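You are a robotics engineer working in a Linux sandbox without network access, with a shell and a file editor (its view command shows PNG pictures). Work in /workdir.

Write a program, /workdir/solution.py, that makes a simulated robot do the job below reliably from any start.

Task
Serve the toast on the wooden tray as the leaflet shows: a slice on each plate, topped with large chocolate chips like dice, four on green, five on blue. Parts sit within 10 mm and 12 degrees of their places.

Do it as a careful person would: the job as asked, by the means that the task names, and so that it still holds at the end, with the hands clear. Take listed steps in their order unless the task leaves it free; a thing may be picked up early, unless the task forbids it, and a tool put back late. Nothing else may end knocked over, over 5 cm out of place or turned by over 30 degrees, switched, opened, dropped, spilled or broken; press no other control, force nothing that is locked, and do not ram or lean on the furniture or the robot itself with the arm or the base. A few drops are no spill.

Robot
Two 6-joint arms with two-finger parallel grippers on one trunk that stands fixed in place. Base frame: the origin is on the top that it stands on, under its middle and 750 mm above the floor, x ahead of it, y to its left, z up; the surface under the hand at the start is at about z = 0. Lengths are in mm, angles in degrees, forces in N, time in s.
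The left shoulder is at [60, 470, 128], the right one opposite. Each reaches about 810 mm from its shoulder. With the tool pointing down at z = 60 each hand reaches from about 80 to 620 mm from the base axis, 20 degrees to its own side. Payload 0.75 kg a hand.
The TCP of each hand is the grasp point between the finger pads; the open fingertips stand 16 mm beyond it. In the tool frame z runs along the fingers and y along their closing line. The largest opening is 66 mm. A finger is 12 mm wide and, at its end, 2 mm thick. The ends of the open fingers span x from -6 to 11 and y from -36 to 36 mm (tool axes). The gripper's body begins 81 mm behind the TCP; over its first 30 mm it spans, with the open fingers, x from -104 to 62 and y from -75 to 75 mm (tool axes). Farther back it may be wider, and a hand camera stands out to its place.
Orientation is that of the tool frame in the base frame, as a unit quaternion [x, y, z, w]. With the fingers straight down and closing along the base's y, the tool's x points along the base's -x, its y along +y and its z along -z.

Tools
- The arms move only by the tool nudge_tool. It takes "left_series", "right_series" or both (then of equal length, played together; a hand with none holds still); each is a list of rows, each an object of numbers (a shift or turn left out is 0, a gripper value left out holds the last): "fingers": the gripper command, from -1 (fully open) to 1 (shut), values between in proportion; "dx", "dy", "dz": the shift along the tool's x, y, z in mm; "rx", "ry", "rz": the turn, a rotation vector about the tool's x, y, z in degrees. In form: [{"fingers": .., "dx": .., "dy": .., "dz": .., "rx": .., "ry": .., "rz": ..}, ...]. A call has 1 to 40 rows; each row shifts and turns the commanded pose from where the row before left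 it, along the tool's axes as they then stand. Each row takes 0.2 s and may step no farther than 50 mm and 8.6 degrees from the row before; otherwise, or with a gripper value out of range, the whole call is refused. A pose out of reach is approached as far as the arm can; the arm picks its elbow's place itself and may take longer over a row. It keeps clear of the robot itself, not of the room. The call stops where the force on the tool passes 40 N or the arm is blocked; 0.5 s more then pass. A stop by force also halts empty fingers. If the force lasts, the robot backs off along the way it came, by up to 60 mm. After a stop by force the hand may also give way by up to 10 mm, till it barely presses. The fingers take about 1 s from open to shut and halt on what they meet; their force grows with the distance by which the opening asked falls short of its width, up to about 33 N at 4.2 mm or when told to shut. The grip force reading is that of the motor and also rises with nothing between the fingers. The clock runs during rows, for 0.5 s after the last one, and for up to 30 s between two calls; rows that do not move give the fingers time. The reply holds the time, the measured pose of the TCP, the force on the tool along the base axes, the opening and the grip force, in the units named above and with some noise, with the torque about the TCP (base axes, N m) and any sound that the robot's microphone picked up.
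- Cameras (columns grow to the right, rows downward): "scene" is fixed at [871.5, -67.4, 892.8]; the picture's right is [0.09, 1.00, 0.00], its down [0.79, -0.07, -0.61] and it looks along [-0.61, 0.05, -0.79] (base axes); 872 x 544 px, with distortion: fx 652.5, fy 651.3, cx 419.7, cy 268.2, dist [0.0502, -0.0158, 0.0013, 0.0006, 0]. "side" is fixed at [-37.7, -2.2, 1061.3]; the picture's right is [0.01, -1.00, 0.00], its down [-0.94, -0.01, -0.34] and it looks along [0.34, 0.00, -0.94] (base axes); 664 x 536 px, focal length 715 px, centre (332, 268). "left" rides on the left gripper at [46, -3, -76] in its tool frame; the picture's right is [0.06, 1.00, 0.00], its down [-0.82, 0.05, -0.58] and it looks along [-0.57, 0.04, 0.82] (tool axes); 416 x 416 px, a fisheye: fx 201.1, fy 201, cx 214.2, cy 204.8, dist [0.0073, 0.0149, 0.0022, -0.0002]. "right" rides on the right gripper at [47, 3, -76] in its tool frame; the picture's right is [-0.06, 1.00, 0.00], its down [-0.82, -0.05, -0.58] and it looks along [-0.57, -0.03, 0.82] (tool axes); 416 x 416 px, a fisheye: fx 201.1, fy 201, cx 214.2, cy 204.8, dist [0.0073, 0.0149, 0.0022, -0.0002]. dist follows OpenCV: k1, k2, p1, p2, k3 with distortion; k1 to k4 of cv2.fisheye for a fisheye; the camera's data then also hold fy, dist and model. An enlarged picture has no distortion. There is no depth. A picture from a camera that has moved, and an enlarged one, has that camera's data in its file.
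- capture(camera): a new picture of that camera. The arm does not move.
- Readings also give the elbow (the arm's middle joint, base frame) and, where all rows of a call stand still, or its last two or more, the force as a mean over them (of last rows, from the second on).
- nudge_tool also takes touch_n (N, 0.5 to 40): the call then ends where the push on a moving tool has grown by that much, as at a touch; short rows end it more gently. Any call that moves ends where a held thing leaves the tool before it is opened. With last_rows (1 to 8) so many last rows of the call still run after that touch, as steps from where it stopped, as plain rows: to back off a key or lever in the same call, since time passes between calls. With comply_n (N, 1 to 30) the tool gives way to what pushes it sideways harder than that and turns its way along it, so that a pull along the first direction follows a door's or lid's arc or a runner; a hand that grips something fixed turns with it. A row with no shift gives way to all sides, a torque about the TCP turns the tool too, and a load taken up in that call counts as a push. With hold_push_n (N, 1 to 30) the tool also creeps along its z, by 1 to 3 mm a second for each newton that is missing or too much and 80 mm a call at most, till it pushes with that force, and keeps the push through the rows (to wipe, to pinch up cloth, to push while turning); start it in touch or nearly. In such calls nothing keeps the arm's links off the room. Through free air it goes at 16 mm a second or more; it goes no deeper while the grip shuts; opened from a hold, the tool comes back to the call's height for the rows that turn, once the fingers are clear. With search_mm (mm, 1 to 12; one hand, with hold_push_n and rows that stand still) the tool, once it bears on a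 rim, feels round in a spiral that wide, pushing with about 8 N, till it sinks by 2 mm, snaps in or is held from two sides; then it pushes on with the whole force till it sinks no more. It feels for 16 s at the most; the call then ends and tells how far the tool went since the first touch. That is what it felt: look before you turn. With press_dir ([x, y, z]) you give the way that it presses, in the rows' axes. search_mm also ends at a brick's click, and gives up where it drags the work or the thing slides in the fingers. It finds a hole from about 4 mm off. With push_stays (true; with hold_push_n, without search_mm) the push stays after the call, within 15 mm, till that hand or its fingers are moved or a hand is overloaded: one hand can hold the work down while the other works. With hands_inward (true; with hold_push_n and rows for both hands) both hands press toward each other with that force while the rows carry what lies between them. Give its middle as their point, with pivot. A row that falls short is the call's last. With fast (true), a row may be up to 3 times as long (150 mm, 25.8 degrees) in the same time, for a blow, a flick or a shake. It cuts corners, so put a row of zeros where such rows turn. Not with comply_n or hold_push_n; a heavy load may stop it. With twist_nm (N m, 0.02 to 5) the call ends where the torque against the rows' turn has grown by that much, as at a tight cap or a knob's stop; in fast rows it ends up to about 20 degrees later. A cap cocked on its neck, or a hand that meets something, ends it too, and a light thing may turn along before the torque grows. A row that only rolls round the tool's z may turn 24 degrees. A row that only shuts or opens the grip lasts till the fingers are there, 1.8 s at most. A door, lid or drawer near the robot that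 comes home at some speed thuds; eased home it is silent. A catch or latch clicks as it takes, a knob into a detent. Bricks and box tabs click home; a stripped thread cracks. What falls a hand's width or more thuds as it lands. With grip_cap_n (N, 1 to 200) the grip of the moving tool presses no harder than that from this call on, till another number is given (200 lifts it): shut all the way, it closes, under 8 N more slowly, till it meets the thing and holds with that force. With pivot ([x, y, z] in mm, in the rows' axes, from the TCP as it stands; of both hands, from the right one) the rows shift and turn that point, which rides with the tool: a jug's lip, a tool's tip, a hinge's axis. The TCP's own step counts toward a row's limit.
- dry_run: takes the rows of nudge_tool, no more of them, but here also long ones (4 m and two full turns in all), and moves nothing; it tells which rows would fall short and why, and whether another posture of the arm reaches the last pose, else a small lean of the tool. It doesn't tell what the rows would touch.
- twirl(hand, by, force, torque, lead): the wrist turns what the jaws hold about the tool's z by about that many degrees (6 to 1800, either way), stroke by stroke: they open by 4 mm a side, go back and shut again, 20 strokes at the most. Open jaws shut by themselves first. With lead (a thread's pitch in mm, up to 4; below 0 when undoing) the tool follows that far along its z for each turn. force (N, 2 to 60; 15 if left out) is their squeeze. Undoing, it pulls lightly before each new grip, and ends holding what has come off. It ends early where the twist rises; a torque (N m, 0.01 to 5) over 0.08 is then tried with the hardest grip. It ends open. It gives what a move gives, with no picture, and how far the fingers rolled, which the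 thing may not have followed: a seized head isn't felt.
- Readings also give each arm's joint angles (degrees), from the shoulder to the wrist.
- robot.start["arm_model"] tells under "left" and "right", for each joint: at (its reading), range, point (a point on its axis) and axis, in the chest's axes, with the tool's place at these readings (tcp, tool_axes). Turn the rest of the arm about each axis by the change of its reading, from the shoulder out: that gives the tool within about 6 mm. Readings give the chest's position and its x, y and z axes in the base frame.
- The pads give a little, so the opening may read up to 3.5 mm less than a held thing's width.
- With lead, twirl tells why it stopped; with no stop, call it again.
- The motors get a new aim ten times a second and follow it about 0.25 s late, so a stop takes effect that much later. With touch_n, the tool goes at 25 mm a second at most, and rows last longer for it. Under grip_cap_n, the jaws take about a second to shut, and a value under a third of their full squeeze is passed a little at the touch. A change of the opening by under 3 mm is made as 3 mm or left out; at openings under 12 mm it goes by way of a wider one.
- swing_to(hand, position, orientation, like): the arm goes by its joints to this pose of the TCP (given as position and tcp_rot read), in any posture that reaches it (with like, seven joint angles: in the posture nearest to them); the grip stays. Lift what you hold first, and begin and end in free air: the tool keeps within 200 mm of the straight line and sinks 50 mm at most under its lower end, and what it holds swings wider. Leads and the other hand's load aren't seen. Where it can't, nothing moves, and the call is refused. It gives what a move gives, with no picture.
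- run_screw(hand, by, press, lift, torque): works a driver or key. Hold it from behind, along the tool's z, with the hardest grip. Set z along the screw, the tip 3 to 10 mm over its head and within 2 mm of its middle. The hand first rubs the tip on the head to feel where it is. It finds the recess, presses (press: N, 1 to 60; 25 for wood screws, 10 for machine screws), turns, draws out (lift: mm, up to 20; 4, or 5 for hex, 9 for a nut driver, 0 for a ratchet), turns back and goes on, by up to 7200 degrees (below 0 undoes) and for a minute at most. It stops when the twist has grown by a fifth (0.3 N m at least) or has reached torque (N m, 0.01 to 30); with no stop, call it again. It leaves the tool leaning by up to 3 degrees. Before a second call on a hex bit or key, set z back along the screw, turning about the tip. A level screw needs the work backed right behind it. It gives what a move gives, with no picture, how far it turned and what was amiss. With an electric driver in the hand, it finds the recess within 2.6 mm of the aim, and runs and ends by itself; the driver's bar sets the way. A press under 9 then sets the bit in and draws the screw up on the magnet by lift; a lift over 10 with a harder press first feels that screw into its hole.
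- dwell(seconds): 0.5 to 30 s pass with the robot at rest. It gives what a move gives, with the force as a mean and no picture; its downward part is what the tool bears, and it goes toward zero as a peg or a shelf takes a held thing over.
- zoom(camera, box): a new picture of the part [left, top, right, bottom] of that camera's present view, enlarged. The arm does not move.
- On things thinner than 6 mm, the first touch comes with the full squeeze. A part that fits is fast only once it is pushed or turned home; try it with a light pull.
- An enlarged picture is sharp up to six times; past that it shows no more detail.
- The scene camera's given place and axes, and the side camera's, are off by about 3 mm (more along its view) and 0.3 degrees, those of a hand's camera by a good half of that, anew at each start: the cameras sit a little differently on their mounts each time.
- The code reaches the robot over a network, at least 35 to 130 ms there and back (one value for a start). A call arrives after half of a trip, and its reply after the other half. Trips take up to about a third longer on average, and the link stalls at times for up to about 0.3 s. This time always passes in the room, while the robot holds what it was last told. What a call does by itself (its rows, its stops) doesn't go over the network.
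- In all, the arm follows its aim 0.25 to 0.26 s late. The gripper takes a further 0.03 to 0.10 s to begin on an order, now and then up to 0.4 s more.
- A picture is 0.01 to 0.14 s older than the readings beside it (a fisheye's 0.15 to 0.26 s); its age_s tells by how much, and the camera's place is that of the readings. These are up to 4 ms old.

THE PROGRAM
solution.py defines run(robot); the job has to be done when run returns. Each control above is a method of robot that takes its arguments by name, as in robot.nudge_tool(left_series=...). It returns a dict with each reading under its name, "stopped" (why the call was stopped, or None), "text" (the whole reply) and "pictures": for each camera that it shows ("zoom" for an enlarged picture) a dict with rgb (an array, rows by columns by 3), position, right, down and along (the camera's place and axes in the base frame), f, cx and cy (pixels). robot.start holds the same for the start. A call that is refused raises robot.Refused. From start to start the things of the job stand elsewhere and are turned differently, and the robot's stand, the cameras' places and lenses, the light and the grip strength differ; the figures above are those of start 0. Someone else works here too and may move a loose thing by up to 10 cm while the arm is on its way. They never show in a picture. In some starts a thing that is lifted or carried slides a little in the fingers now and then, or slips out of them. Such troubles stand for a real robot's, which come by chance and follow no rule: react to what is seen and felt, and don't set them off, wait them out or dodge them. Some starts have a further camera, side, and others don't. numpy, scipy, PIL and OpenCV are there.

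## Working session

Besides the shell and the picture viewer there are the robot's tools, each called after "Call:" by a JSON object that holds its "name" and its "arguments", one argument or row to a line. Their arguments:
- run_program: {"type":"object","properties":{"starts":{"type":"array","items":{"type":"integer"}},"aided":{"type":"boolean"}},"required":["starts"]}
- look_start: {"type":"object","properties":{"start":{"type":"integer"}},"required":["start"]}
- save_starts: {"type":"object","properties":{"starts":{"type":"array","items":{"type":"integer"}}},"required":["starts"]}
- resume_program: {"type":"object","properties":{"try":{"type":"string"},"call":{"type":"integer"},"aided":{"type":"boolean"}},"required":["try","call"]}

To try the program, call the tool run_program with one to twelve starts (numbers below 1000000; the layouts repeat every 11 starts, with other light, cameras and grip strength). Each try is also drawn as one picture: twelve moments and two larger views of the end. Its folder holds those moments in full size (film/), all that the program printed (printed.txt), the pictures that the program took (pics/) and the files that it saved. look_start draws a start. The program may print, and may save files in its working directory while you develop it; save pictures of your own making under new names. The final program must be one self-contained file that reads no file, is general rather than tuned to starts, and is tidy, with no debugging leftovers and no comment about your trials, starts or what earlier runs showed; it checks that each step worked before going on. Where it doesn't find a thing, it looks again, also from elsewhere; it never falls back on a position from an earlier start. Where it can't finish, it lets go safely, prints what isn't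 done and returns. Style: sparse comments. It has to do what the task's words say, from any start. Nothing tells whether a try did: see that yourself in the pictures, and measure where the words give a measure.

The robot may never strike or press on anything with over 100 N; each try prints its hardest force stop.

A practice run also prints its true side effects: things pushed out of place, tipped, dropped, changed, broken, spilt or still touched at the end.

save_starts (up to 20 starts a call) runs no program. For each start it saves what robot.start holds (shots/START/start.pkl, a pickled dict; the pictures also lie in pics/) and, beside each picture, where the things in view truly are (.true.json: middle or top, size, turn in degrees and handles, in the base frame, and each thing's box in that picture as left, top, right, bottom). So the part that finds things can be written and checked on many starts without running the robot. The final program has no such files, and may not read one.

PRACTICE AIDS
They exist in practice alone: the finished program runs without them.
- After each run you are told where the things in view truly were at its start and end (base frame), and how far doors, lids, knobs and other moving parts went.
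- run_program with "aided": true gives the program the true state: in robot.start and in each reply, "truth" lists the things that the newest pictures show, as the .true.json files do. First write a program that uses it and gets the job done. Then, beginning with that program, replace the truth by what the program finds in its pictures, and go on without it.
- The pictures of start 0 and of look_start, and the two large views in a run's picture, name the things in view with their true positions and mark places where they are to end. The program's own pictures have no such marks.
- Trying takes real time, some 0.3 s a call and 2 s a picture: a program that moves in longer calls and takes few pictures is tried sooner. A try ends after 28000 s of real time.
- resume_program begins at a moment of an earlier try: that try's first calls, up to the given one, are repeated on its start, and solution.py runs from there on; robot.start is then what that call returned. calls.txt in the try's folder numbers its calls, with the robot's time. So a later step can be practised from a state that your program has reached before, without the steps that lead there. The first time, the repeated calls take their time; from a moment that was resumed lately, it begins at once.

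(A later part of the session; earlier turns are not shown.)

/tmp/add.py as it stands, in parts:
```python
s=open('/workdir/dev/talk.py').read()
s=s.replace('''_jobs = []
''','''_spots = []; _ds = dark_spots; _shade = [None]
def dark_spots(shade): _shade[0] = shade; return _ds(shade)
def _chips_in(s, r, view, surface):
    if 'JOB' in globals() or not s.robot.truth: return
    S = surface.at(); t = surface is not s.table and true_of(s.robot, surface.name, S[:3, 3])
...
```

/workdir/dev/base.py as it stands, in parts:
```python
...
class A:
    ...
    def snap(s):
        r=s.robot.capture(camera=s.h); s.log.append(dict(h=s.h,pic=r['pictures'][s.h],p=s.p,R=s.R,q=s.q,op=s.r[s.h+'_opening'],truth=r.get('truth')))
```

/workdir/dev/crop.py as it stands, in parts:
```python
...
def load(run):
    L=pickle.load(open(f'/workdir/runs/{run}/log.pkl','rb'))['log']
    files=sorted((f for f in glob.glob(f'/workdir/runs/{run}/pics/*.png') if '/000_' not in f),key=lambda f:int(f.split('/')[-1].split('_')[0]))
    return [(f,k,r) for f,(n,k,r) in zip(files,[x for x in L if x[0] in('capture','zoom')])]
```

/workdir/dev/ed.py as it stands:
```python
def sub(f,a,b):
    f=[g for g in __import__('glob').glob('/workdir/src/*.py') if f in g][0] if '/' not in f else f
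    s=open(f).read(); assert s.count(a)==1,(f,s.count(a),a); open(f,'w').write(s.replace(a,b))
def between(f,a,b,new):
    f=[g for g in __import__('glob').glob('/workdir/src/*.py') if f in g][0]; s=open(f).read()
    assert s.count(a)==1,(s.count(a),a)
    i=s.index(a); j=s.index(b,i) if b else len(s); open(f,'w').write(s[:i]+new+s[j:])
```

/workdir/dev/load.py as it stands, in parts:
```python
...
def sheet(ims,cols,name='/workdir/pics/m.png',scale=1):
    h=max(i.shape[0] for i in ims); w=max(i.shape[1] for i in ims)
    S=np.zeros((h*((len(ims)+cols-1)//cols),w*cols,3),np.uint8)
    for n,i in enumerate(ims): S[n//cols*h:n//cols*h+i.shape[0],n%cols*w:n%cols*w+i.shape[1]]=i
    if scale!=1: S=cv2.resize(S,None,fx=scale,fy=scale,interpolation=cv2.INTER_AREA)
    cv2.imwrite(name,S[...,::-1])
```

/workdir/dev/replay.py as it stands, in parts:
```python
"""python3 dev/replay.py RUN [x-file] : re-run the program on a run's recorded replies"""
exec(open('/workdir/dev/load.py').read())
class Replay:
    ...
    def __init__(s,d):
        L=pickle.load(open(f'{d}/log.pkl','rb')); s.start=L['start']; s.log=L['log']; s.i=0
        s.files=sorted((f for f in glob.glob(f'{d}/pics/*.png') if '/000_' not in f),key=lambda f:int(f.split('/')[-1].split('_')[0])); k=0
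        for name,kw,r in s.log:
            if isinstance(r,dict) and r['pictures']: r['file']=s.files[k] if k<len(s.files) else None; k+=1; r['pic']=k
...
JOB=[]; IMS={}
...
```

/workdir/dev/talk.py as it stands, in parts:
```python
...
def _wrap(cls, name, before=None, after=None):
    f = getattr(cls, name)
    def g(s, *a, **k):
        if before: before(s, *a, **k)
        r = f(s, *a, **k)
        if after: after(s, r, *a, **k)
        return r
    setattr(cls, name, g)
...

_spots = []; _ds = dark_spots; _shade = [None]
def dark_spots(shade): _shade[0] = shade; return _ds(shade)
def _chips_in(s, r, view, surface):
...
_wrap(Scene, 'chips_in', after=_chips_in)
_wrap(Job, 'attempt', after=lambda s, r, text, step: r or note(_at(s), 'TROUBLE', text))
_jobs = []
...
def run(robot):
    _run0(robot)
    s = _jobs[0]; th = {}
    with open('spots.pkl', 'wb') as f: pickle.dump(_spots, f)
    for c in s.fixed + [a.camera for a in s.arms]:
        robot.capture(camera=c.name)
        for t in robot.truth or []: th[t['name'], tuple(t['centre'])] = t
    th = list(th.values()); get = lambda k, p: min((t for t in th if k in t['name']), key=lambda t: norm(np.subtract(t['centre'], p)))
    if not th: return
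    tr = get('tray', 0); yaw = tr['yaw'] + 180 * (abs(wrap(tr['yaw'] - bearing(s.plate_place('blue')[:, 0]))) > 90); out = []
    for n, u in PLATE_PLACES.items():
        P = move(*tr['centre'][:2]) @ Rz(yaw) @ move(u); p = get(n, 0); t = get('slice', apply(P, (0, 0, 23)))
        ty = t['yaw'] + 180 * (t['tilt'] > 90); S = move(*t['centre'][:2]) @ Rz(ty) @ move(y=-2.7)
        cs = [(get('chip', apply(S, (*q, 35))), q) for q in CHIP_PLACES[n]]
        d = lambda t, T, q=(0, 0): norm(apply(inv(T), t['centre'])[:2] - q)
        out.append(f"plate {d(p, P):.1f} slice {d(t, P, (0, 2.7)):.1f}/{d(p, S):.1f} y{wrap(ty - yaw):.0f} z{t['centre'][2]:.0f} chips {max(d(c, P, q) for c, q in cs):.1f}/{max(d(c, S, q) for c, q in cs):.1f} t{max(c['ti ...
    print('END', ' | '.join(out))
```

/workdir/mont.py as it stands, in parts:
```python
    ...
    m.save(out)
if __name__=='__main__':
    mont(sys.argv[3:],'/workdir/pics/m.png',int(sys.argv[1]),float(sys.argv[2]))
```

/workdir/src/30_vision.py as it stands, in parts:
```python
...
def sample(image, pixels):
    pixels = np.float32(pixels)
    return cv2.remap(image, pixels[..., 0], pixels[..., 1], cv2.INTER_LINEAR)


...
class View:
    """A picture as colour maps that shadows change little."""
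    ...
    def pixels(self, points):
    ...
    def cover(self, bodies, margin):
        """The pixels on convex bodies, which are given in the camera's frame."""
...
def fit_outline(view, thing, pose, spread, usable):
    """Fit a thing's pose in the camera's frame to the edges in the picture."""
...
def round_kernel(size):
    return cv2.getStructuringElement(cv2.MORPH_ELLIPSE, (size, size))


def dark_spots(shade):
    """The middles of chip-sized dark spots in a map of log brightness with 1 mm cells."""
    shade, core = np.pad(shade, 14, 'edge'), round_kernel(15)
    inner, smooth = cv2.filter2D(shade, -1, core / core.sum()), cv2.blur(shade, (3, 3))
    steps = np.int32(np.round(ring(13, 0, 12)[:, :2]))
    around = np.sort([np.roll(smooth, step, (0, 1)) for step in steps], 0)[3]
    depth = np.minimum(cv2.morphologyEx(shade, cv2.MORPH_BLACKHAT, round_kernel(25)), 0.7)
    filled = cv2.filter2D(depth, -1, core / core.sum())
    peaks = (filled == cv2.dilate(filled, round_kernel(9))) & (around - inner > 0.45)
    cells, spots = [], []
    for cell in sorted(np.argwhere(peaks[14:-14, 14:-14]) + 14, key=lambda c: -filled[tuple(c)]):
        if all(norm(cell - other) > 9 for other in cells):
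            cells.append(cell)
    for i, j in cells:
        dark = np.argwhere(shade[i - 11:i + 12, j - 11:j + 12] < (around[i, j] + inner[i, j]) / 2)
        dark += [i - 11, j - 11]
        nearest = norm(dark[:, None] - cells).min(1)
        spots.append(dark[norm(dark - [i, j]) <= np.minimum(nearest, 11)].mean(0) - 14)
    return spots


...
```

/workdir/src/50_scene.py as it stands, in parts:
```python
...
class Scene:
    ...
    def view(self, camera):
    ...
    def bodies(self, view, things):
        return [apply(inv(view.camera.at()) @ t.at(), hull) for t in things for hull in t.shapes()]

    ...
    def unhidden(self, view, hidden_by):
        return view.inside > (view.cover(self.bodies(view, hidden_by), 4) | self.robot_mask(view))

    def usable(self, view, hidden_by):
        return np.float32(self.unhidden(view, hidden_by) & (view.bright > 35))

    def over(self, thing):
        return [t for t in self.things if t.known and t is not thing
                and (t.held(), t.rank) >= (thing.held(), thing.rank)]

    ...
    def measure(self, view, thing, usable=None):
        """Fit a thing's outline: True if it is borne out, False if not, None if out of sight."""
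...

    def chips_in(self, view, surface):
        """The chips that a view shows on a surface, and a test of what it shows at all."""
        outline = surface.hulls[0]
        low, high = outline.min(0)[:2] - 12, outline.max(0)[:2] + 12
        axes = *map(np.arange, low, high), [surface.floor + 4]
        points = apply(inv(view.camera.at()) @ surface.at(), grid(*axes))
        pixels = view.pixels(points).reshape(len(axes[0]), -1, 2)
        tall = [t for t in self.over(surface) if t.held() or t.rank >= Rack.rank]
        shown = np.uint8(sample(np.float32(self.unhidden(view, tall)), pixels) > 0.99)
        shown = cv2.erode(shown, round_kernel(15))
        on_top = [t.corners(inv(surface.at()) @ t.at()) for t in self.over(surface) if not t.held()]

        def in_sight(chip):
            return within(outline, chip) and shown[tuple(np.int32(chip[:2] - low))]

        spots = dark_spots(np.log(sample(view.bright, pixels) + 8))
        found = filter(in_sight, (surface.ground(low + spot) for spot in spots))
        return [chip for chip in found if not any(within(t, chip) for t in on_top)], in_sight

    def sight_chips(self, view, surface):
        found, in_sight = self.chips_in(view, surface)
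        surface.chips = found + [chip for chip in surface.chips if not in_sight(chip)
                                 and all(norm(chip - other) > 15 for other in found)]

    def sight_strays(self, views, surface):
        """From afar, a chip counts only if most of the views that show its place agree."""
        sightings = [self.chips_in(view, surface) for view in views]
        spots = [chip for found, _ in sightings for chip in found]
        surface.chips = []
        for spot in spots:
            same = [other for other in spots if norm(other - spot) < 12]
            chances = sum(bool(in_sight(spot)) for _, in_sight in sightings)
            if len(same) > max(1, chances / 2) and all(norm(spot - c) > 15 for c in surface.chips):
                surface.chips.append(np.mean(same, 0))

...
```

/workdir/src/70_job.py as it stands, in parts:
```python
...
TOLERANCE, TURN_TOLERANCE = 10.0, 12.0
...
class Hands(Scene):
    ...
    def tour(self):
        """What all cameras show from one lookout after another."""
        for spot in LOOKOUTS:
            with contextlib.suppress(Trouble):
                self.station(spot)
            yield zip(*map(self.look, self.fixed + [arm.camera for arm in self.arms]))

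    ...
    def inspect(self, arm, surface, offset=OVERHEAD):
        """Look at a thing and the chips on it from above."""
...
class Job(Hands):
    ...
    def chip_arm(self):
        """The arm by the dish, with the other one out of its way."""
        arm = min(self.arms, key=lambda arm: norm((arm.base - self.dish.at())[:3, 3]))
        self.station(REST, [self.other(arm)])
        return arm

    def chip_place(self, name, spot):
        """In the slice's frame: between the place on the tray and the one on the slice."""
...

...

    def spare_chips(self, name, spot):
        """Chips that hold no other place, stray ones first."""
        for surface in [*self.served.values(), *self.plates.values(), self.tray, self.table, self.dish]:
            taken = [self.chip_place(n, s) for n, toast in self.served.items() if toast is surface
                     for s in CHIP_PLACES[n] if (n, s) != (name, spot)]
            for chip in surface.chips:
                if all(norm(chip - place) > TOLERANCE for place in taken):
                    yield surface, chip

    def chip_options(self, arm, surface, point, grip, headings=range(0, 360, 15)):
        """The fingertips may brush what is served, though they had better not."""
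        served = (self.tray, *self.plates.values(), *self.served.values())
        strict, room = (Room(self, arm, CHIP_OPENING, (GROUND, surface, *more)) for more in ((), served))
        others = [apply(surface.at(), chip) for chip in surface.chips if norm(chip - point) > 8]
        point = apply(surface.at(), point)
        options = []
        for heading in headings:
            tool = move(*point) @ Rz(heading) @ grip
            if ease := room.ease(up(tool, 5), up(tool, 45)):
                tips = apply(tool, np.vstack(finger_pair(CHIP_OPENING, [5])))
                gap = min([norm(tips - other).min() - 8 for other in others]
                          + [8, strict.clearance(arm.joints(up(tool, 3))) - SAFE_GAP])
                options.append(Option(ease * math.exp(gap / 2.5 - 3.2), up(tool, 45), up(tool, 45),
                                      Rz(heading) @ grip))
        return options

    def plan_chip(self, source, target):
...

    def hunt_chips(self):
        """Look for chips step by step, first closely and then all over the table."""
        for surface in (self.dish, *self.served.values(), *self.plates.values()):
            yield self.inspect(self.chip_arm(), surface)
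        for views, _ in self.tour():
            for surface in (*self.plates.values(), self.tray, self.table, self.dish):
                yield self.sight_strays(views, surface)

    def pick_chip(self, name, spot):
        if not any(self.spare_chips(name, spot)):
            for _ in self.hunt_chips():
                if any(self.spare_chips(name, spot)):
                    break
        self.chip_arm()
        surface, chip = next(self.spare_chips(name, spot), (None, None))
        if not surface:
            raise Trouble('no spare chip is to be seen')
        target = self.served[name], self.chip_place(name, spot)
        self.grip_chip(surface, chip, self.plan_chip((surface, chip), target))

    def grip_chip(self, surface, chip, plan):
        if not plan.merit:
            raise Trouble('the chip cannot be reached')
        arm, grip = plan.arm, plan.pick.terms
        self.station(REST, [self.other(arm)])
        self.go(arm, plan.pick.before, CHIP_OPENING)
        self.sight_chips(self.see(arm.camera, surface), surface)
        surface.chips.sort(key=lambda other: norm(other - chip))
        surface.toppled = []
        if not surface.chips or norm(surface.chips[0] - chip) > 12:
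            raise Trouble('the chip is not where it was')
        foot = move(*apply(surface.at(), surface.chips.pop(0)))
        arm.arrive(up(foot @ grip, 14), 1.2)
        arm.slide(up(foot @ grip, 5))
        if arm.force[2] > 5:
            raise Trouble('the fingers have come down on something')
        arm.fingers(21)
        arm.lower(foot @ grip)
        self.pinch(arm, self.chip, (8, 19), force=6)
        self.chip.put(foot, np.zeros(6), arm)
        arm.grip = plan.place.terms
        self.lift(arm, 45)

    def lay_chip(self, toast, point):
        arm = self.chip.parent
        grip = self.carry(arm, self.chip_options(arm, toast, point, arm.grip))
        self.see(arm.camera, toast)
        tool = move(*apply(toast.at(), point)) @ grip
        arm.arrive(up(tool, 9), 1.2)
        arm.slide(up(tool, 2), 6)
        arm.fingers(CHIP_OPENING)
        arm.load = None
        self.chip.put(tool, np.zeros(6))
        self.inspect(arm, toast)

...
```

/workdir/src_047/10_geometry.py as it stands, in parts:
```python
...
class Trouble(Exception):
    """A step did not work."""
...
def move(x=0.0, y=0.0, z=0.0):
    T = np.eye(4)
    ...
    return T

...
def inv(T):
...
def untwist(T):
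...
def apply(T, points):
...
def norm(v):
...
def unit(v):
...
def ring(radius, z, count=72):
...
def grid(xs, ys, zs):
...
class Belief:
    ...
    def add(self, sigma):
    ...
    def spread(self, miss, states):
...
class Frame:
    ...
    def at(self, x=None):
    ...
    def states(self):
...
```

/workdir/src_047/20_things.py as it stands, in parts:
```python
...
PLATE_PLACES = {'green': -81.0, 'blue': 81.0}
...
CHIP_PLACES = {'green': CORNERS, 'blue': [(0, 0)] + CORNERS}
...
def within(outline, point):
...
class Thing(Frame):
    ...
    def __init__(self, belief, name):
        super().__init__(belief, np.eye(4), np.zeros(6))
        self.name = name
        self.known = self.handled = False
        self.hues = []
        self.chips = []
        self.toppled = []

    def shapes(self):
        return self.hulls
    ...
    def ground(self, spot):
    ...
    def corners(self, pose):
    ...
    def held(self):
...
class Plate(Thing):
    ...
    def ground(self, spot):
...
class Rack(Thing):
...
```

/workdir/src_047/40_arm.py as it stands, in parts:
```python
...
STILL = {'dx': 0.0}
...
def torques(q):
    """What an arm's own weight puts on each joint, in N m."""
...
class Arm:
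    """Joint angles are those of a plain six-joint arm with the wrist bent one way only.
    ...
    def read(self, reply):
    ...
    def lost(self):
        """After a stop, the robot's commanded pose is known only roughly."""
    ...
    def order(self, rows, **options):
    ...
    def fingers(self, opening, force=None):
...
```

View /workdir/pics/m.png

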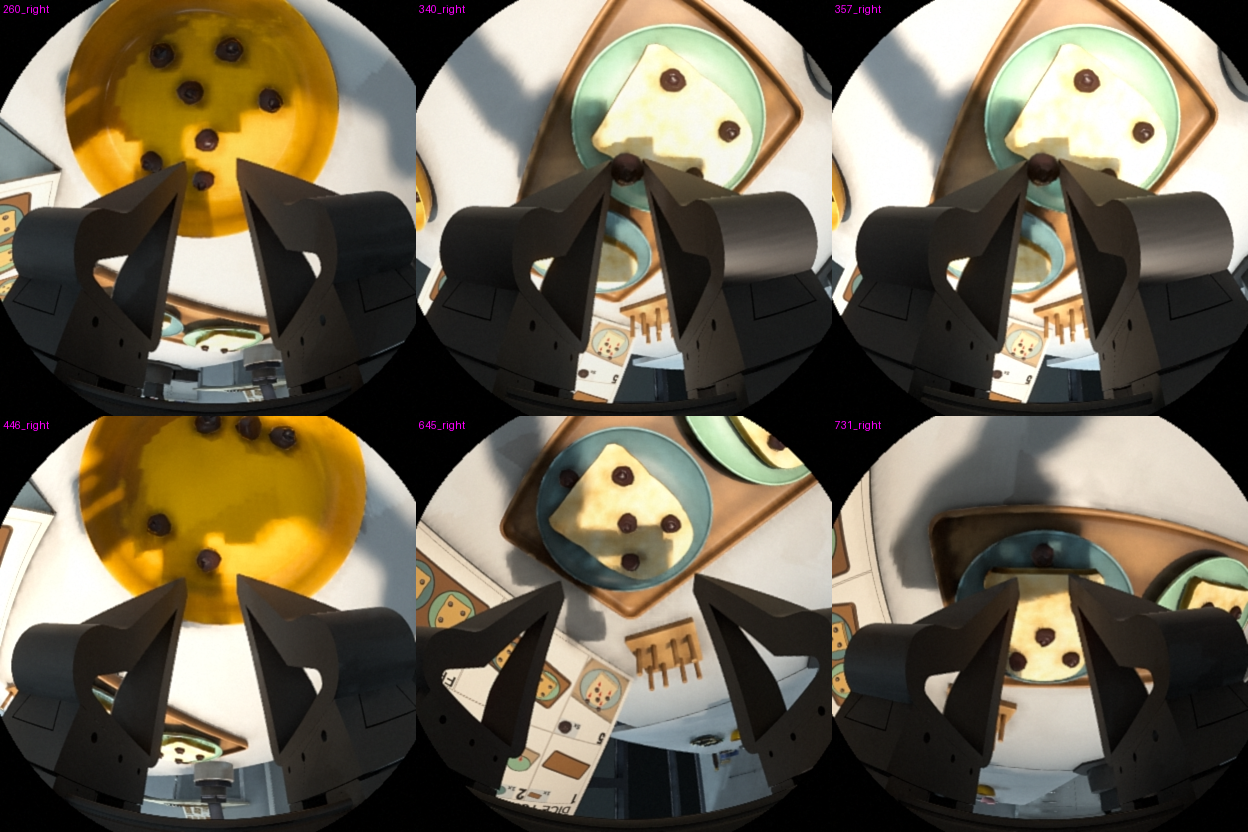

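```bash
cd /workdir && cat > dev/snap.py <<'EOF'

import pickle
_snaps = []; _view0 = Scene.view
def _frames(s): return s.things + [s.chip, s.table]
def _snap_view(s, camera):
    v = _view0(s, camera); F = _frames(s) + s.arms + [None]
    _snaps.append(dict(n=s.robot.n, call=len(s.robot.log), cam=camera.name, white=camera.white, x=s.belief.x.copy(), P=np.float32(s.belief.P), end=s.end,
        lens={k: u for k, u in v.lens.items() if k != 'rgb'}, truth=s.robot.truth, stack=[f.name for f in traceback.extract_stack() if f.name[0] != '_' and len(f.name) > 1][-9:],
        things=[(t.name, t.rest, F.index(t.parent), t.known, t.handled, list(t.chips)) for t in _frames(s)], served={n: F.index(t) for n, t in s.served.items()},
        arms=[(a.q, a.opening, F.index(a.load)) for a in s.arms]))
    return v
Scene.view = _snap_view
_run_snap = run
def run(robot):
    try: _run_snap(robot)
    finally:
        with open(globals().get('SNAP', 'snap.pkl'), 'wb') as f: pickle.dump(_snaps, f)
EOF
cat > dev/xslip_replay.py <<'EOF'
SNAP = '/workdir/runs/' + sys.argv[1] + '/snap.pkl'
_send1 = Arm.send
def _send2(arm, rows):
    R = arm.robot.robot; s = R.log[min(R.i, len(R.log) - 1)][1].get(arm.side + '_series', [])
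    if not (arm.load and len(s) >= 4 and 'fingers' in s[-4] and s[-3:] == [STILL] * 3): return _send1(arm, rows)
    arm.order(s); arm.fingers(0); arm.lost()
    for c in JOB[0].fixed + [arm.camera]: arm.robot.capture(camera=c.name)
    raise Trouble('left')
Arm.send = _send2
EOF
cat > dev/snaps.py <<'EOF'
"""for job, view, d in snaps('048', want): every picture with the belief as it stood before it was used"""
exec(open('/workdir/dev/load.py').read())
class _R:
    Refused=Exception
    def capture(s,camera): return dict(pictures={camera:s.pic})
def snaps(pats,want=lambda d:True):
    for f in sorted(sum((glob.glob(f'/workdir/runs/{p}*/snap.pkl') for p in pats.split(',')),[])):
        D=f[:-9]; r=_R(); r.start=pickle.load(open(D+'/log.pkl','rb'))['start']; j=Job(r)
        files=sorted((f for f in glob.glob(f'{D}/pics/*.png') if '/000_' not in f),key=lambda f:int(f.split('/')[-1].split('_')[0]))
        F=j.things+[j.chip,j.table]+j.arms+[None]
        for d in pickle.load(open(f,'rb')):
            d['run']=D.split('/')[-1]
            if not want(d): continue
            j.belief.x,j.belief.P,j.end=d['x'].copy(),np.float64(d['P']),d['end']
            for t,(name,rest,p,known,handled,chips) in zip(F,d['things']): t.name,t.rest,t.parent,t.known,t.handled,t.chips=name,rest,F[p],known,handled,list(chips)
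            j.plates={n:[t for t in j.things if t.name==n+' plate'][0] for n in PLATE_PLACES}; j.served={n:F[i] for n,i in d['served'].items()}
            for a,(q,o,l) in zip(j.arms,d['arms']): a.q,a.weight,a.opening,a.load=q,torques(q),o,F[l]
            cam=[c for c in j.fixed+[a.camera for a in j.arms] if c.name==d['cam']][0]; cam.white=d['white']
            r.pic=dict(d['lens'],rgb=cv2.imread(files[d['n']-1])[...,::-1])
            yield j,j.view(cam),d
def true_near(d,key,p):
    return min((t for t in d['truth'] or [] if key in t['name']),key=lambda t:norm(np.subtract(t['centre'],p)),default=None)
EOF
export OMP_NUM_THREADS=1 OPENBLAS_NUM_THREADS=1; time (printf '%s\n' 48 49 43 45 46 47 | xargs -P2 -I{} sh -c 'timeout 500 python3 dev/replay.py 048_start{} 1 dev/xslip_replay.py dev/snap.py 2>&1 | tail -2'); df -h /workdir | tail -1
```

```text
The toast is served.
calls 581 pics 132 time 1007.4
The toast is served.
calls 849 pics 201 time 1399.9
The toast is served.
calls 582 pics 126 time 1034.2
The toast is served.
calls 611 pics 130 time 1107.0
The toast is served.
calls 515 pics 113 time 903.3
The toast is served.
calls 644 pics 133 time 1096.1
/dev/vda        252G  3.5G   78G   5% /
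real	2m57.148s
user	5m24.633s
sys	0m1.605s
```

```bash
cd /workdir && cat > dev/mkspots.py <<'EOF'
exec(open('/workdir/dev/snaps.py').read())
out=[]
for j,v,d in snaps(sys.argv[1],lambda d:len(d['served'])==2 and d['truth']):
    for t in j.things:
        if t.known and t is not j.leaflet: j.measure(v,t)
    close=v.camera.parent and 'tour' not in d['stack']
    for s in [j.dish,*j.served.values(),*j.plates.values(),j.tray]+[j.table]*(not close and d['n']%3==0):
        S=s.at()
        if s.held() or close and norm((S-v.camera.at())[:2,3])>(130 if s is not j.tray else 200): continue
        outline=s.hulls[0]; low,high=outline.min(0)[:2]-12,outline.max(0)[:2]+12; axes=*map(np.arange,low,high),[s.floor+4]
        px=v.pixels(apply(inv(v.camera.at())@S,grid(*axes))).reshape(len(axes[0]),-1,2)
        tall=[t for t in j.over(s) if t.held() or t.rank>=Rack.rank]+[j.chip]*j.chip.held()
        shown=np.uint8(sample(np.float32(j.unhidden(v,tall)),px)>.99); raw=shown.copy()
        shown=cv2.erode(shown,round_kernel(15)); m=np.zeros_like(shown)
        poly=lambda o:cv2.convexHull(np.int32(np.round(o[:,:2]-low))[:,::-1].copy())
        cv2.fillPoly(m,[poly(outline)],1)
        for t in j.over(s):
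            if not t.held(): cv2.fillPoly(m,[poly(t.corners(inv(S)@t.at()))],0)
        shown&=m
        if shown.sum()<300: continue
        t=s is not j.table and true_near(d,s.name,S[:3,3]); off=(apply(S,(0,2.7*isinstance(s,Slice),0))-t['centre'])*[1,1,0] if t else 0
        true=[apply(inv(S),np.add(c['centre'],off))[:2]-low for c in d['truth'] if 'chip' in c['name']]
        true=[c for c in true if (c>0).all() and (c<np.array(shown.shape)-1).all()]
        out.append(dict(id=(d['run'],d['n'],d['cam'],s.name),close=bool(close),shown=shown,raw=raw,true=true,white=v.camera.white,rgb=np.uint8(np.round(sample(cv2.GaussianBlur(np.float32(v.lens['rgb']),(0,0),.7),px)))))
pickle.dump(out,open(f'/workdir/runs/spots_{sys.argv[2]}.pkl','wb')); print(len(out))
EOF
export OMP_NUM_THREADS=1 OPENBLAS_NUM_THREADS=1; time (python3 dev/mkspots.py 048_start43,048_start48,048_start46 48a & python3 dev/mkspots.py 048_start45,048_start47,048_start49 48b; wait)
```

```text
897
1137
real	1m7.660s
user	2m0.750s
sys	0m2.353s
```

```bash
cd /workdir && cat > dev/spots.py <<'EOF'
exec(open('/workdir/dev/load.py').read())
D=sum((pickle.load(open(f,'rb')) for f in sorted(glob.glob('/workdir/runs/spots_*.pkl'))),[])
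def maps(d):
    rgb=np.float32(d['rgb']); log=np.log(rgb+8)
    return rgb.max(2),log[...,1]-(log[...,0]+log[...,2])/2-np.float32(d['white'][0]),(log[...,0]-log[...,2])/2-np.float32(d['white'][1])
def peaks(shade,rank=3,R=13,size=15,thr=.15):
    shade,core=np.pad(shade,14,'edge'),round_kernel(15); k=round_kernel(size)
    inner,smooth=cv2.filter2D(shade,-1,k/k.sum()),cv2.blur(shade,(3,3))
    steps=np.int32(np.round(ring(R,0,12)[:,:2])); around=np.sort([np.roll(smooth,s,(0,1)) for s in steps],0)[rank]
    depth=np.minimum(cv2.morphologyEx(shade,cv2.MORPH_BLACKHAT,round_kernel(25)),.7); filled=cv2.filter2D(depth,-1,core/core.sum())
    c=(around-inner)[14:-14,14:-14]; p=(filled==cv2.dilate(filled,round_kernel(9)))[14:-14,14:-14]&(c>thr)
    return [(q,c[tuple(q)]) for q in np.argwhere(p)]
def evaluate(f,sel=lambda d:True,show=True):
    T,Fp=collections.defaultdict(list),collections.defaultdict(list)
    for d in D:
        if not sel(d): continue
        P=f(d); key=(d['id'][3],d['close'])
        for t in d['true']:
            if d['shown'][tuple(np.int32(t))]: T[key].append((max([c for q,c in P if norm(q-t)<7],default=0),d,t))
        Fp[key]+=[(c,d,q) for q,c in P if d['shown'][tuple(q)] and all(norm(q-t)>10 for t in d['true'])]
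    for k in sorted(Fp):
        t,f_=sorted(x[0] for x in T[k]),sorted(-x[0] for x in Fp[k])
        if show: print(f'  {k[0]:12s}{int(k[1])} true {len(t):4d} low',np.int32(100*np.array(t[:4])),'med',int(100*np.median(t)) if t else '-','false',np.int32(-100*np.array(f_[:4])))
    return T,Fp
def crops(L):
    ims=[]
    for c,d,q in L:
        i,j=np.int32(q); im=cv2.resize(np.pad(d['rgb'],((25,25),(25,25),(0,0)))[i:i+50,j:j+50],None,fx=2,fy=2); im=np.uint8(255*(im/255)**.7); cv2.putText(im,f'{c:.2f}',(2,12),0,.4,(255,0,255)); ims.append(im)
    return ims
if __name__=='__main__':
    for g in (0,2,3):
        print('g',g); evaluate(lambda d:(lambda b,G,W:peaks(np.log(b+8)+g*np.minimum(G,.25)))(*maps(d)),lambda d:d['id'][3]!='table')
EOF
time python3 dev/spots.py
```

```text
g 0
  blue plate  0 true   16 low [0 0 0 0] med 34 false [42 35 35 35]
  blue plate  1 true   30 low [ 0  0 40 50] med 64 false [70 57 57 57]
  dish        0 true  587 low [0 0 0 0] med 60 false [74 50 47 38]
  dish        1 true  433 low [39 41 42 42] med 101 false [55 35 35 34]
  green plate 0 true    0 low [] med - false [63 58 58 56]
  green plate 1 true    0 low [] med - false [60 55 50 49]
  slice       0 true  506 low [0 0 0 0] med 74 false [131 130 129 129]
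  slice       1 true  825 low [0 0 0 0] med 103 false [37 32 30 24]
  tray        0 true    0 low [] med - false [125 125 122 120]
  tray        1 true    0 low [] med - false [121 121 119 117]
g 2
  blue plate  0 true   16 low [0 0 0 0] med 44 false [78 73 73 72]
  blue plate  1 true   30 low [84 87 91 92] med 103 false [70 59 57 49]
  dish        0 true  587 low [0 0 0 0] med 74 false [106 100  97  94]
  dish        1 true  433 low [78 82 82 83] med 147 false [58 35 34 29]
  green plate 0 true    0 low [] med - false [92 83 83 82]
  green plate 1 true    0 low [] med - false [52 51 50 49]
  slice       0 true  506 low [0 0 0 0] med 84 false [152 150 149 148]
  slice       1 true  825 low [0 0 0 0] med 134 false [33 27 26 24]
  tray        0 true    0 low [] med - false [146 145 144 144]
  tray        1 true    0 low [] med - false [133 132 126 124]
g 3
  blue plate  0 true   16 low [0 0 0 0] med 49 false [83 81 80 79]
  blue plate  1 true   30 low [101 107 110 111] med 123 false [115  69  59  57]
  dish        0 true  587 low [0 0 0 0] med 81 false [123 122 118 115]
  dish        1 true  433 low [ 77  96  98 103] med 171 false [58 35 34 28]
  green plate 0 true    0 low [] med - false [104  98  96  96]
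  green plate 1 true    0 low [] med - false [150 149  50  47]
  slice       0 true  506 low [0 0 0 0] med 90 false [162 161 159 158]
  slice       1 true  825 low [0 0 0 0] med 149 false [32 25 24 22]
  tray        0 true    0 low [] med - false [156 156 154 153]
  tray        1 true    0 low [] med - false [149 145 143 137]
real	1m2.871s
user	1m0.167s
sys	0m2.888s
```

```bash
cd /workdir && cat > /tmp/s1.py <<'EOF'
__name__='x'; exec(open('/workdir/dev/spots.py').read())
T,F=evaluate(lambda d:(lambda b,G,W:peaks(np.log(b+8)+2.5*np.minimum(G,.25)))(*maps(d)),lambda d:d['id'][3]!='table',False)
rows=[]
def row(L,rev,step=1): 
    L=sorted(L,key=lambda x:x[0],reverse=rev)[::step][:12]; rows.extend(crops(L)+[np.zeros((100,100,3),np.uint8)]*(12-len(L))); print([(x[1]['id'][0][-2:],x[1]['id'][1],x[1]['id'][2][:2]) for x in L])
row(T['slice',True],False); row(F['dish',True]+F['blue plate',True]+F['green plate',True],True); row(F['tray',True],True,3)
row(T['slice',False],False,10); row(T['dish',False],False,10); row(F['slice',False],True,4); row(F['tray',False],True,3);row(F['dish',False]+F['blue plate',False]+F['green plate',False],True,3)
sheet(rows,12)
EOF
python3 /tmp/s1.py
```

```text
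[('43', 53, 'le'), ('43', 70, 'ri'), ('43', 87, 'ri'), ('43', 110, 'ri'), ('46', 54, 'ri'), ('46', 83, 'ri'), ('46', 86, 'ri'), ('46', 89, 'ri'), ('46', 106, 'ri'), ('48', 132, 'ri'), ('45', 52, 'ri'), ('45', 55, 'ri')]
[('43', 113, 'ri'), ('45', 123, 'ri'), ('48', 129, 'ri'), ('47', 100, 'ri'), ('48', 135, 'ri'), ('45', 57, 'ri'), ('48', 196, 'ri'), ('45', 72, 'ri'), ('45', 117, 'ri'), ('48', 97, 'ri'), ('45', 69, 'ri'), ('43', 71, 'ri')]
[('45', 123, 'ri'), ('45', 120, 'ri'), ('48', 153, 'ri'), ('45', 123, 'ri'), ('48', 172, 'ri'), ('48', 172, 'ri'), ('47', 125, 'ri'), ('47', 125, 'ri'), ('45', 120, 'ri'), ('48', 172, 'ri'), ('47', 125, 'ri'), ('48', 172, 'ri')]
[('46', 77, 'si'), ('48', 80, 'le'), ('48', 182, 'si'), ('48', 164, 'le'), ('48', 146, 'ri'), ('45', 81, 'ri'), ('49', 110, 'si'), ('48', 112, 'ri'), ('48', 183, 'le'), ('46', 102, 'ri'), ('48', 93, 'ri'), ('48', 92, 'le')]
[('43', 47, 'le'), ('46', 48, 'le'), ('46', 77, 'si'), ('48', 49, 'le'), ('48', 79, 'si'), ('48', 102, 'si'), ('45', 37, 'si'), ('45', 80, 'le'), ('47', 56, 'si'), ('47', 73, 'si'), ('47', 110, 'si'), ('49', 49, 'le')]
[('46', 105, 'si'), ('46', 62, 'si'), ('46', 105, 'si'), ('46', 62, 'si'), ('49', 78, 'si'), ('49', 78, 'si'), ('49', 102, 'si'), ('49', 78, 'si'), ('49', 63, 'si'), ('49', 106, 'si'), ('49', 115, 'si'), ('46', 105, 'si')]
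[('46', 100, 'si'), ('46', 105, 'si'), ('46', 105, 'si'), ('46', 105, 'si'), ('46', 100, 'si'), ('49', 102, 'si'), ('46', 100, 'si'), ('46', 77, 'si'), ('46', 77, 'si'), ('46', 105, 'si'), ('49', 110, 'si'), ('46', 105, 'si')]
[('49', 63, 'si'), ('49', 48, 'si'), ('49', 115, 'si'), ('49', 48, 'si'), ('49', 48, 'si'), ('46', 100, 'si'), ('49', 48, 'si'), ('46', 105, 'si'), ('47', 110, 'si'), ('49', 115, 'si'), ('49', 102, 'si'), ('49', 106, 'si')]
```

View /workdir/pics/m.png

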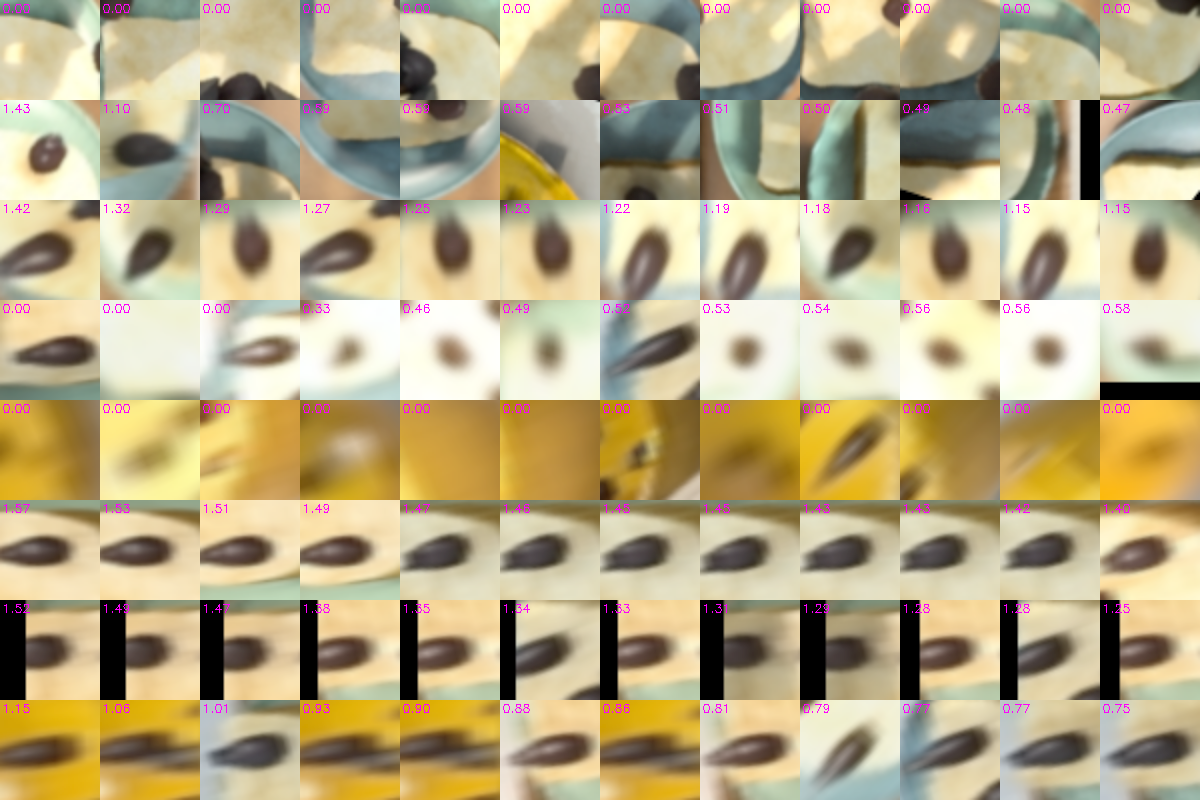

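```bash
cd /workdir && cat > /tmp/e.py <<'EOF'
exec(open('/workdir/dev/ed.py').read())
sub('30_','def dark_spots(shade):','def dark_spots(shade, contrast):')
sub('30_','a map of log brightness with','a map of log lightness with')
sub('30_','(around - inner > 0.45)','(around - inner > contrast)')
between('50_','    def chips_in(','\n    def sight_chips','''    def chips_in(self, view, surface, contrast=0.68):
        """The chips that a view shows on a surface, and a test of what it shows at all."""
        outline, into = surface.hulls[0], inv(view.camera.at()) @ surface.at()
        low, high = outline.min(0)[:2] - 12, outline.max(0)[:2] + 12
        axes = *map(np.arange, low, high), [surface.floor + 4]
        pixels = view.pixels(apply(into, grid(*axes))).reshape(len(axes[0]), -1, 2)
        tall = [t for t in self.over(surface) if t.held() or t.rank >= Rack.rank]
        clear, bare = (np.uint8(sample(np.float32(mask), pixels) > 0.99) for mask in
                       (self.unhidden(view, tall), 1 - view.cover(self.bodies(view, self.over(surface)), 0)))
        shown = cv2.erode(clear, round_kernel(15)) & bare

        def in_sight(chip):
            steep = unit(inv(into)[:3, 3] - chip)[2] > 0.55
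            return steep and within(outline, chip) and shown[tuple(np.int32(chip[:2] - low))]

        shade = np.log(view.bright + 8) + 2.5 * np.minimum(view.green, 0.25)
        spots = dark_spots(sample(shade, pixels), contrast)
        return list(filter(in_sight, (surface.ground(low + spot) for spot in spots))), in_sight
''')
sub('50_','self.chips_in(view, surface) for view in views]','self.chips_in(view, surface, 0.45) for view in views]')
EOF
python3 /tmp/e.py; cat > dev/chipcheck.py <<'EOF'
exec(open('/workdir/dev/snaps.py').read())
N=collections.Counter(); ims=[]
for j,v,d in snaps(sys.argv[1],lambda d:len(d['served'])==2 and d['truth'] and 'lay_chip' not in d['stack'][-6:-3]):
    if j.chip.held(): continue
    for t in j.things:
        if t.known and t is not j.leaflet: j.measure(v,t)
    close=bool(v.camera.parent) and 'tour' not in d['stack']
    for s in [j.dish,*j.served.values(),*j.plates.values()]+[j.tray,j.table]*(not close):
        S=s.at()
        if s.held() or close and norm((S-v.camera.at())[:2,3])>110: continue
        found,ins=j.chips_in(v,s,.68 if close else .45)
        t=s is not j.table and true_near(d,s.name,S[:3,3]); off=(apply(S,(0,2.7*isinstance(s,Slice),0))-t['centre'])*[1,1,0] if t else 0
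        al=[apply(inv(S),np.add(c['centre'],off)) for c in d['truth'] if 'chip' in c['name']]
        true=[c for c in al if within(s.hulls[0],c) and abs(c[2]-5-s.ground(c[:2])[2])<(7 if s is not j.table else 2.5)]
        bad=[('extra',c) for c in found if all(norm((c-u)[:2])>8 for u in true)]+[('missed',u) for u in true if ins(u) and all(norm((c-u)[:2])>8 for c in found)]+[('double',u) for u in true if sum(norm((c-u)[:2])<8 for c in found)>1]
        N[s.name,close,'ok']+=len(found)
        for k,c in bad:
            N[s.name,close,k]+=1
            if close or s in (j.table,j.tray,*j.plates.values()):
                px=v.pixels(apply(inv(v.camera.at())@S@move(*c),grid(np.arange(-25,25,.5),np.arange(-25,25,.5),[4*(k=='extra')]))).reshape(100,100,2)
                im=np.ascontiguousarray(sample(np.ascontiguousarray(v.lens['rgb']),px)); cv2.putText(im,f"{k[0]}{int(close)} {d['run'][-2:]}/{d['n']} {s.name[:3]}",(2,12),0,.38,(255,0,255)); ims.append((not close,im))
print(sorted(N.items())); 
if ims: sheet([i for _,i in sorted(ims,key=lambda x:x[0])][:60],12)
EOF
time python3 dev/chipcheck.py 048
```

```text
[(('blue plate', False, 'missed'), 1), (('blue plate', False, 'ok'), 8), (('blue plate', True, 'ok'), 20), (('dish', False, 'missed'), 12), (('dish', False, 'ok'), 273), (('dish', True, 'missed'), 3), (('dish', True, 'ok'), 430), (('green plate', False, 'ok'), 0), (('green plate', True, 'ok'), 0), (('slice', False, 'missed'), 8), (('slice', False, 'ok'), 367), (('slice', True, 'missed'), 2), (('slice', True, 'ok'), 518), (('table', False, 'extra'), 29), (('table', False, 'missed'), 3), (('table', False, 'ok'), 57), (('tray', False, 'extra'), 55), (('tray', False, 'ok'), 55)]
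real	2m8.093s
user	2m23.187s
sys	0m4.877s
```

View /workdir/pics/m.png

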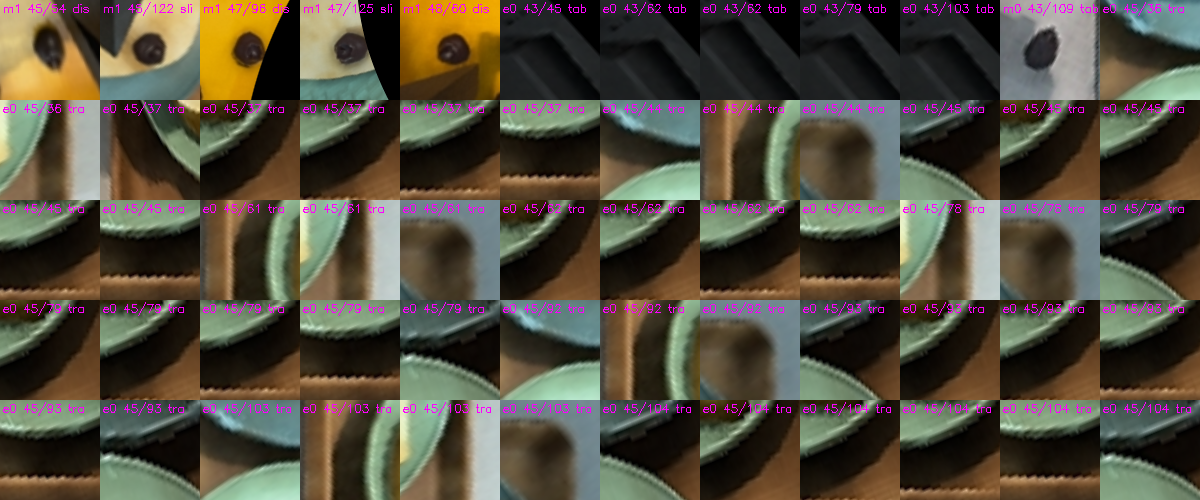

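```bash
cd /workdir && cat > /tmp/s2.py <<'EOF'
__name__='x'; exec(open('/workdir/dev/spots.py').read())
A=collections.defaultdict(list)
for d in D:
    b,G,W=maps(d); k=(d['id'][0][-2:],d['id'][2])
    if d['close'] or d['id'][3]=='table':
        for t in d['true']:
            i,j=np.int32(t)
            if d['shown'][i,j] and b[i,j]<110: A[k,'chip '+d['id'][3][:5]].append([m[i-3:i+4,j-3:j+4].mean() for m in (b/100,G,W)])
    if d['id'][3]=='tray' and d['close']:
        m=d['shown']>0; lo=m&(b<np.percentile(b[m],8))
        if lo.any(): A[k,'tray dark'].append([np.median(x[lo]) for x in (b/100,G,W)]); A[k,'tray'].append([np.median(x[m]) for x in (b/100,G,W)])
for k in sorted({k for k,_ in A}): print(k,*[f'{n} {np.int32(100*np.median(A[q,n],0))}' for q,n in sorted(A) if q==k])
for g in (2.5,):
    evaluate(lambda d:(lambda b,G,W:peaks(np.log(b+8)+g*np.minimum(np.hypot(G+.09,W-.06),.35)))(*maps(d)))
EOF
python3 /tmp/s2.py
```

```text
('43', 'left') chip slice [45 -5  7] tray [141   5  28] tray dark [48  5 32]
('43', 'right') chip dish [44 -7 22] chip slice [ 56 -10  18] tray [131   3  33] tray dark [49  4 33]
('43', 'side') chip table [53 -9  6]
('45', 'left') tray [126   3  24] tray dark [58  3 29]
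('45', 'right') chip dish [46 -5 27] chip slice [ 54 -10  21] tray [116   4  34] tray dark [41  3 37]
('46', 'left') chip table [113  -3  16] tray [161   2  34] tray dark [43  2 26]
('46', 'right') chip dish [69 -9 27] chip slice [54 -8 10] chip table [100  -5  10] tray [116   5  25] tray dark [40  4 28]
('46', 'scene') chip table [ 61 -12  21]
('46', 'side') chip table [52 -7 21]
('47', 'left') tray [134   3  32] tray dark [37  3 36]
('47', 'right') chip dish [49 -7 23] chip slice [63 -8 17] tray [138   4  27] tray dark [51  5 32]
('48', 'left') tray [148   3  29] tray dark [33  2 35]
('48', 'right') chip blue  [ 28 -12  15] chip dish [54 -9 29] chip slice [ 64 -12  23] tray [130   4  32] tray dark [29  2 34]
('49', 'left') tray [105   1  33] tray dark [43  3 35]
('49', 'right') chip dish [44 -6 20] chip slice [42 -7  9] chip table [89 -1  3] tray [91  4 25] tray dark [41  4 28]
('49', 'scene') chip table [41 -6 10]
('49', 'side') chip table [33 -5  5]
  blue plate  0 true   16 low [0 0 0 0] med 39 false [62 59 56 51]
  blue plate  1 true   30 low [85 87 94 96] med 105 false [65 59 58 56]
  dish        0 true  587 low [0 0 0 0] med 63 false [78 62 42 38]
  dish        1 true  433 low [50 55 57 58] med 123 false [66 35 34 34]
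  green plate 0 true    0 low [] med - false [94 92 89 85]
  green plate 1 true    0 low [] med - false [54 52 51 50]
  slice       0 true  506 low [0 0 0 0] med 66 false [144 143 143 143]
  slice       1 true  825 low [0 0 0 0] med 119 false [43 37 34 32]
  table       0 true   13 low [37 39 40 43] med 49 false [146 145 145 144]
  tray        0 true    0 low [] med - false [138 136 132 126]
  tray        1 true    0 low [] med - false [145 128 127 125]
```

```bash
cd /workdir && cat > /tmp/e.py <<'EOF'
exec(open('/workdir/dev/ed.py').read())
between('50_','    def chips_in(','\n    def sight_chips','''    def chips_in(self, view, surface, far=False):
        """The chips that a view shows on a surface, and a test of what it shows at all."""
        outline, into = surface.hulls[0], inv(view.camera.at()) @ surface.at()
        low, high = outline.min(0)[:2] - 12, outline.max(0)[:2] + 12
        axes = *map(np.arange, low, high), [surface.floor + 4]
        pixels = view.pixels(apply(into, grid(*axes))).reshape(len(axes[0]), -1, 2)
        clear = self.unhidden(view, [t for t in self.over(surface) if t.rank >= Rack.rank])
        shown = cv2.erode(sample(np.float32(clear), pixels), round_kernel(15)) > 0.99
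        shown &= sample(view.cover(self.bodies(view, self.over(surface)), 0), pixels) == 0

        def in_sight(chip):
            steep = unit(inv(into)[:3, 3] - chip)[2] > 0.55
            return steep and within(outline, chip) and shown[tuple(np.int32(chip[:2] - low))]

        # Unlike a shadow, chocolate lacks green.
        green = sample(np.minimum(view.green, 0.25), pixels)
        spots = dark_spots(np.log(sample(view.bright, pixels) + 8) + 2.5 * green, 0.42 if far else 0.68)
        if far:
            green = cv2.blur(green, (7, 7))
            spots = [spot for spot in spots if green[tuple(np.int32(spot))] < -0.012]
        return list(filter(in_sight, (surface.ground(low + spot) for spot in spots))), in_sight
''')
sub('50_','self.chips_in(view, surface, 0.45)','self.chips_in(view, surface, far=True)')
between('70_','    def spare_chips(','\n    def chip_options','''    def spare_chip(self, name, spot):
        """A chip that holds no other place: one astray on a slice, or else the least tried."""
        spares = [(math.inf, None, None)]
        for surface in [*self.served.values(), self.dish, *self.plates.values(), self.tray, self.table]:
            taken = [self.chip_place(n, s) for n, toast in self.served.items() if toast is surface
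                     for s in CHIP_PLACES[n] if (n, s) != (name, spot)]
            for chip in surface.chips:
                if all(norm(chip - place) > TOLERANCE for place in taken):
                    tries = sum(norm(chip - other) < 10 for other in surface.tried)
                    spares.append((0 if taken else tries, surface, chip))
        return min(spares, key=lambda spare: spare[0])
''')
between('70_','    def hunt_chips(','\n    def grip_chip','''    def hunt_chips(self):
        """Look for chips step by step, first closely and then all over the table."""
        yield
        for surface in (self.dish, *self.served.values(), *self.plates.values()):
            yield self.inspect(self.chip_arm(), surface)
        for views, _ in self.tour():
            for surface in (self.tray, self.table):
                yield self.sight_strays(views, surface)

    def pick_chip(self, name, spot):
        for _ in self.hunt_chips():
            tries, surface, chip = self.spare_chip(name, spot)
            if tries < 2:
                break
        if not surface:
            raise Trouble('no spare chip is to be seen')
        surface.tried.append(chip)
        self.chip_arm()
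        target = self.served[name], self.chip_place(name, spot)
        self.grip_chip(surface, chip, self.plan_chip((surface, chip), target))
''')
sub('20_','''        self.toppled = []
''','''        self.toppled = []
        self.tried = []
''')
sub('/workdir/dev/chipcheck.py','j.chips_in(v,s,.68 if close else .45)','j.chips_in(v,s,not close)')
sub('/workdir/dev/chipcheck.py','[j.dish,*j.served.values(),*j.plates.values()]+[j.tray,j.table]*(not close)','([j.dish,*j.served.values(),*j.plates.values(),j.tray] if close else [j.tray,j.table])')
s=open('/workdir/dev/talk.py').read(); i=s.index('_spots = []'); k=s.index("_wrap(Job, 'attempt'")
s=s[:i]+s[k:]; s=s.replace("    with open('spots.pkl', 'wb') as f: pickle.dump(_spots, f)\n",''); open('/workdir/dev/talk.py','w').write(s)
EOF
python3 /tmp/e.py; (python3 dev/chipcheck.py 048; cp pics/m.png pics/a.png) & 
cat > dev/slicefit.py <<'EOF'
exec(open('/workdir/dev/snaps.py').read())
col=View.colour
def mk(k):
    def colour(s,name):
        if name!='toast': return col(s,name)
        red=cv2.GaussianBlur(np.float32(s.lens['rgb'][...,0]),(0,0),.7)
        return np.clip(2*s.warm-s.green+k*np.clip((red-215)/40,0,1),-.3,1.2)/.4
    return colour
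K=(0,.12,.25); R=collections.defaultdict(list)
for j,v,d in snaps(sys.argv[1],lambda d:d['served'] and d['truth'] and d['n']%2==0):
    for t in [j.tray,*j.plates.values()]: j.measure(v,t)
    for t in j.served.values():
        if not t.known: continue
        cam=v.camera; pose=inv(cam.at())@t.at(); st=cam.states()|t.states()
        sp=j.belief.spread(lambda x:untwist(inv(pose)@inv(cam.at(x))@t.at(x)),st)[1]+np.diag(np.square([2,2,2,.7,.7,.7])); u=j.usable(v,j.over(t)); row=[]
        for k in K:
            View.colour=mk(k); f=fit_outline(v,t,pose,sp,u); row.append(f.support)
        View.colour=col
        if f.count>=25: R['held' if t.held() else 'close' if norm(pose[:3,3])<220 else 'far'].append((row,d['run'][-2:],d['n']))
for k,r in R.items():
    a=np.array([x[0] for x in r]); print(k,len(a),'mean',a.mean(0)*100,'<.55',(a<.55).sum(0),'<.35',(a<.35).sum(0),[(x[1:],np.int32(100*np.array(x[0])).tolist()) for x in sorted(r,key=lambda x:x[0][1])[:5]])
EOF
python3 dev/slicefit.py 048; wait
```

```text
held 14 mean [78.2 77.7 77.4] <.55 [1 1 1] <.35 [0 0 0] [(('47', 46), [52, 47, 47]), (('43', 30), [56, 56, 57]), (('46', 38), [62, 62, 66]), (('43', 36), [70, 70, 70]), (('47', 38), [82, 74, 69])]
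close 190 mean [92.5 95.2 95.4] <.55 [2 1 0] <.35 [2 0 0] [(('48', 72), [26, 49, 69]), (('48', 82), [24, 57, 66]), (('48', 98), [64, 71, 77]), (('45', 126), [72, 73, 76]), (('48', 194), [81, 77, 78])]
far 200 mean [84.  90.9 94.7] <.55 [14  8  2] <.35 [3 2 1] [(('48', 86), [20, 28, 52]), (('43', 34), [30, 30, 30]), (('48', 76), [23, 43, 69]), (('45', 64), [43, 48, 58]), (('48', 104), [41, 50, 88])]
[(('blue plate', True, 'ok'), 20), (('dish', True, 'missed'), 3), (('dish', True, 'ok'), 430), (('green plate', True, 'ok'), 0), (('slice', True, 'missed'), 2), (('slice', True, 'ok'), 518), (('table', False, 'extra'), 13), (('table', False, 'missed'), 2), (('table', False, 'ok'), 42), (('tray', False, 'extra'), 12), (('tray', False, 'ok'), 12), (('tray', True, 'extra'), 72), (('tray', True, 'ok'), 72)]
```

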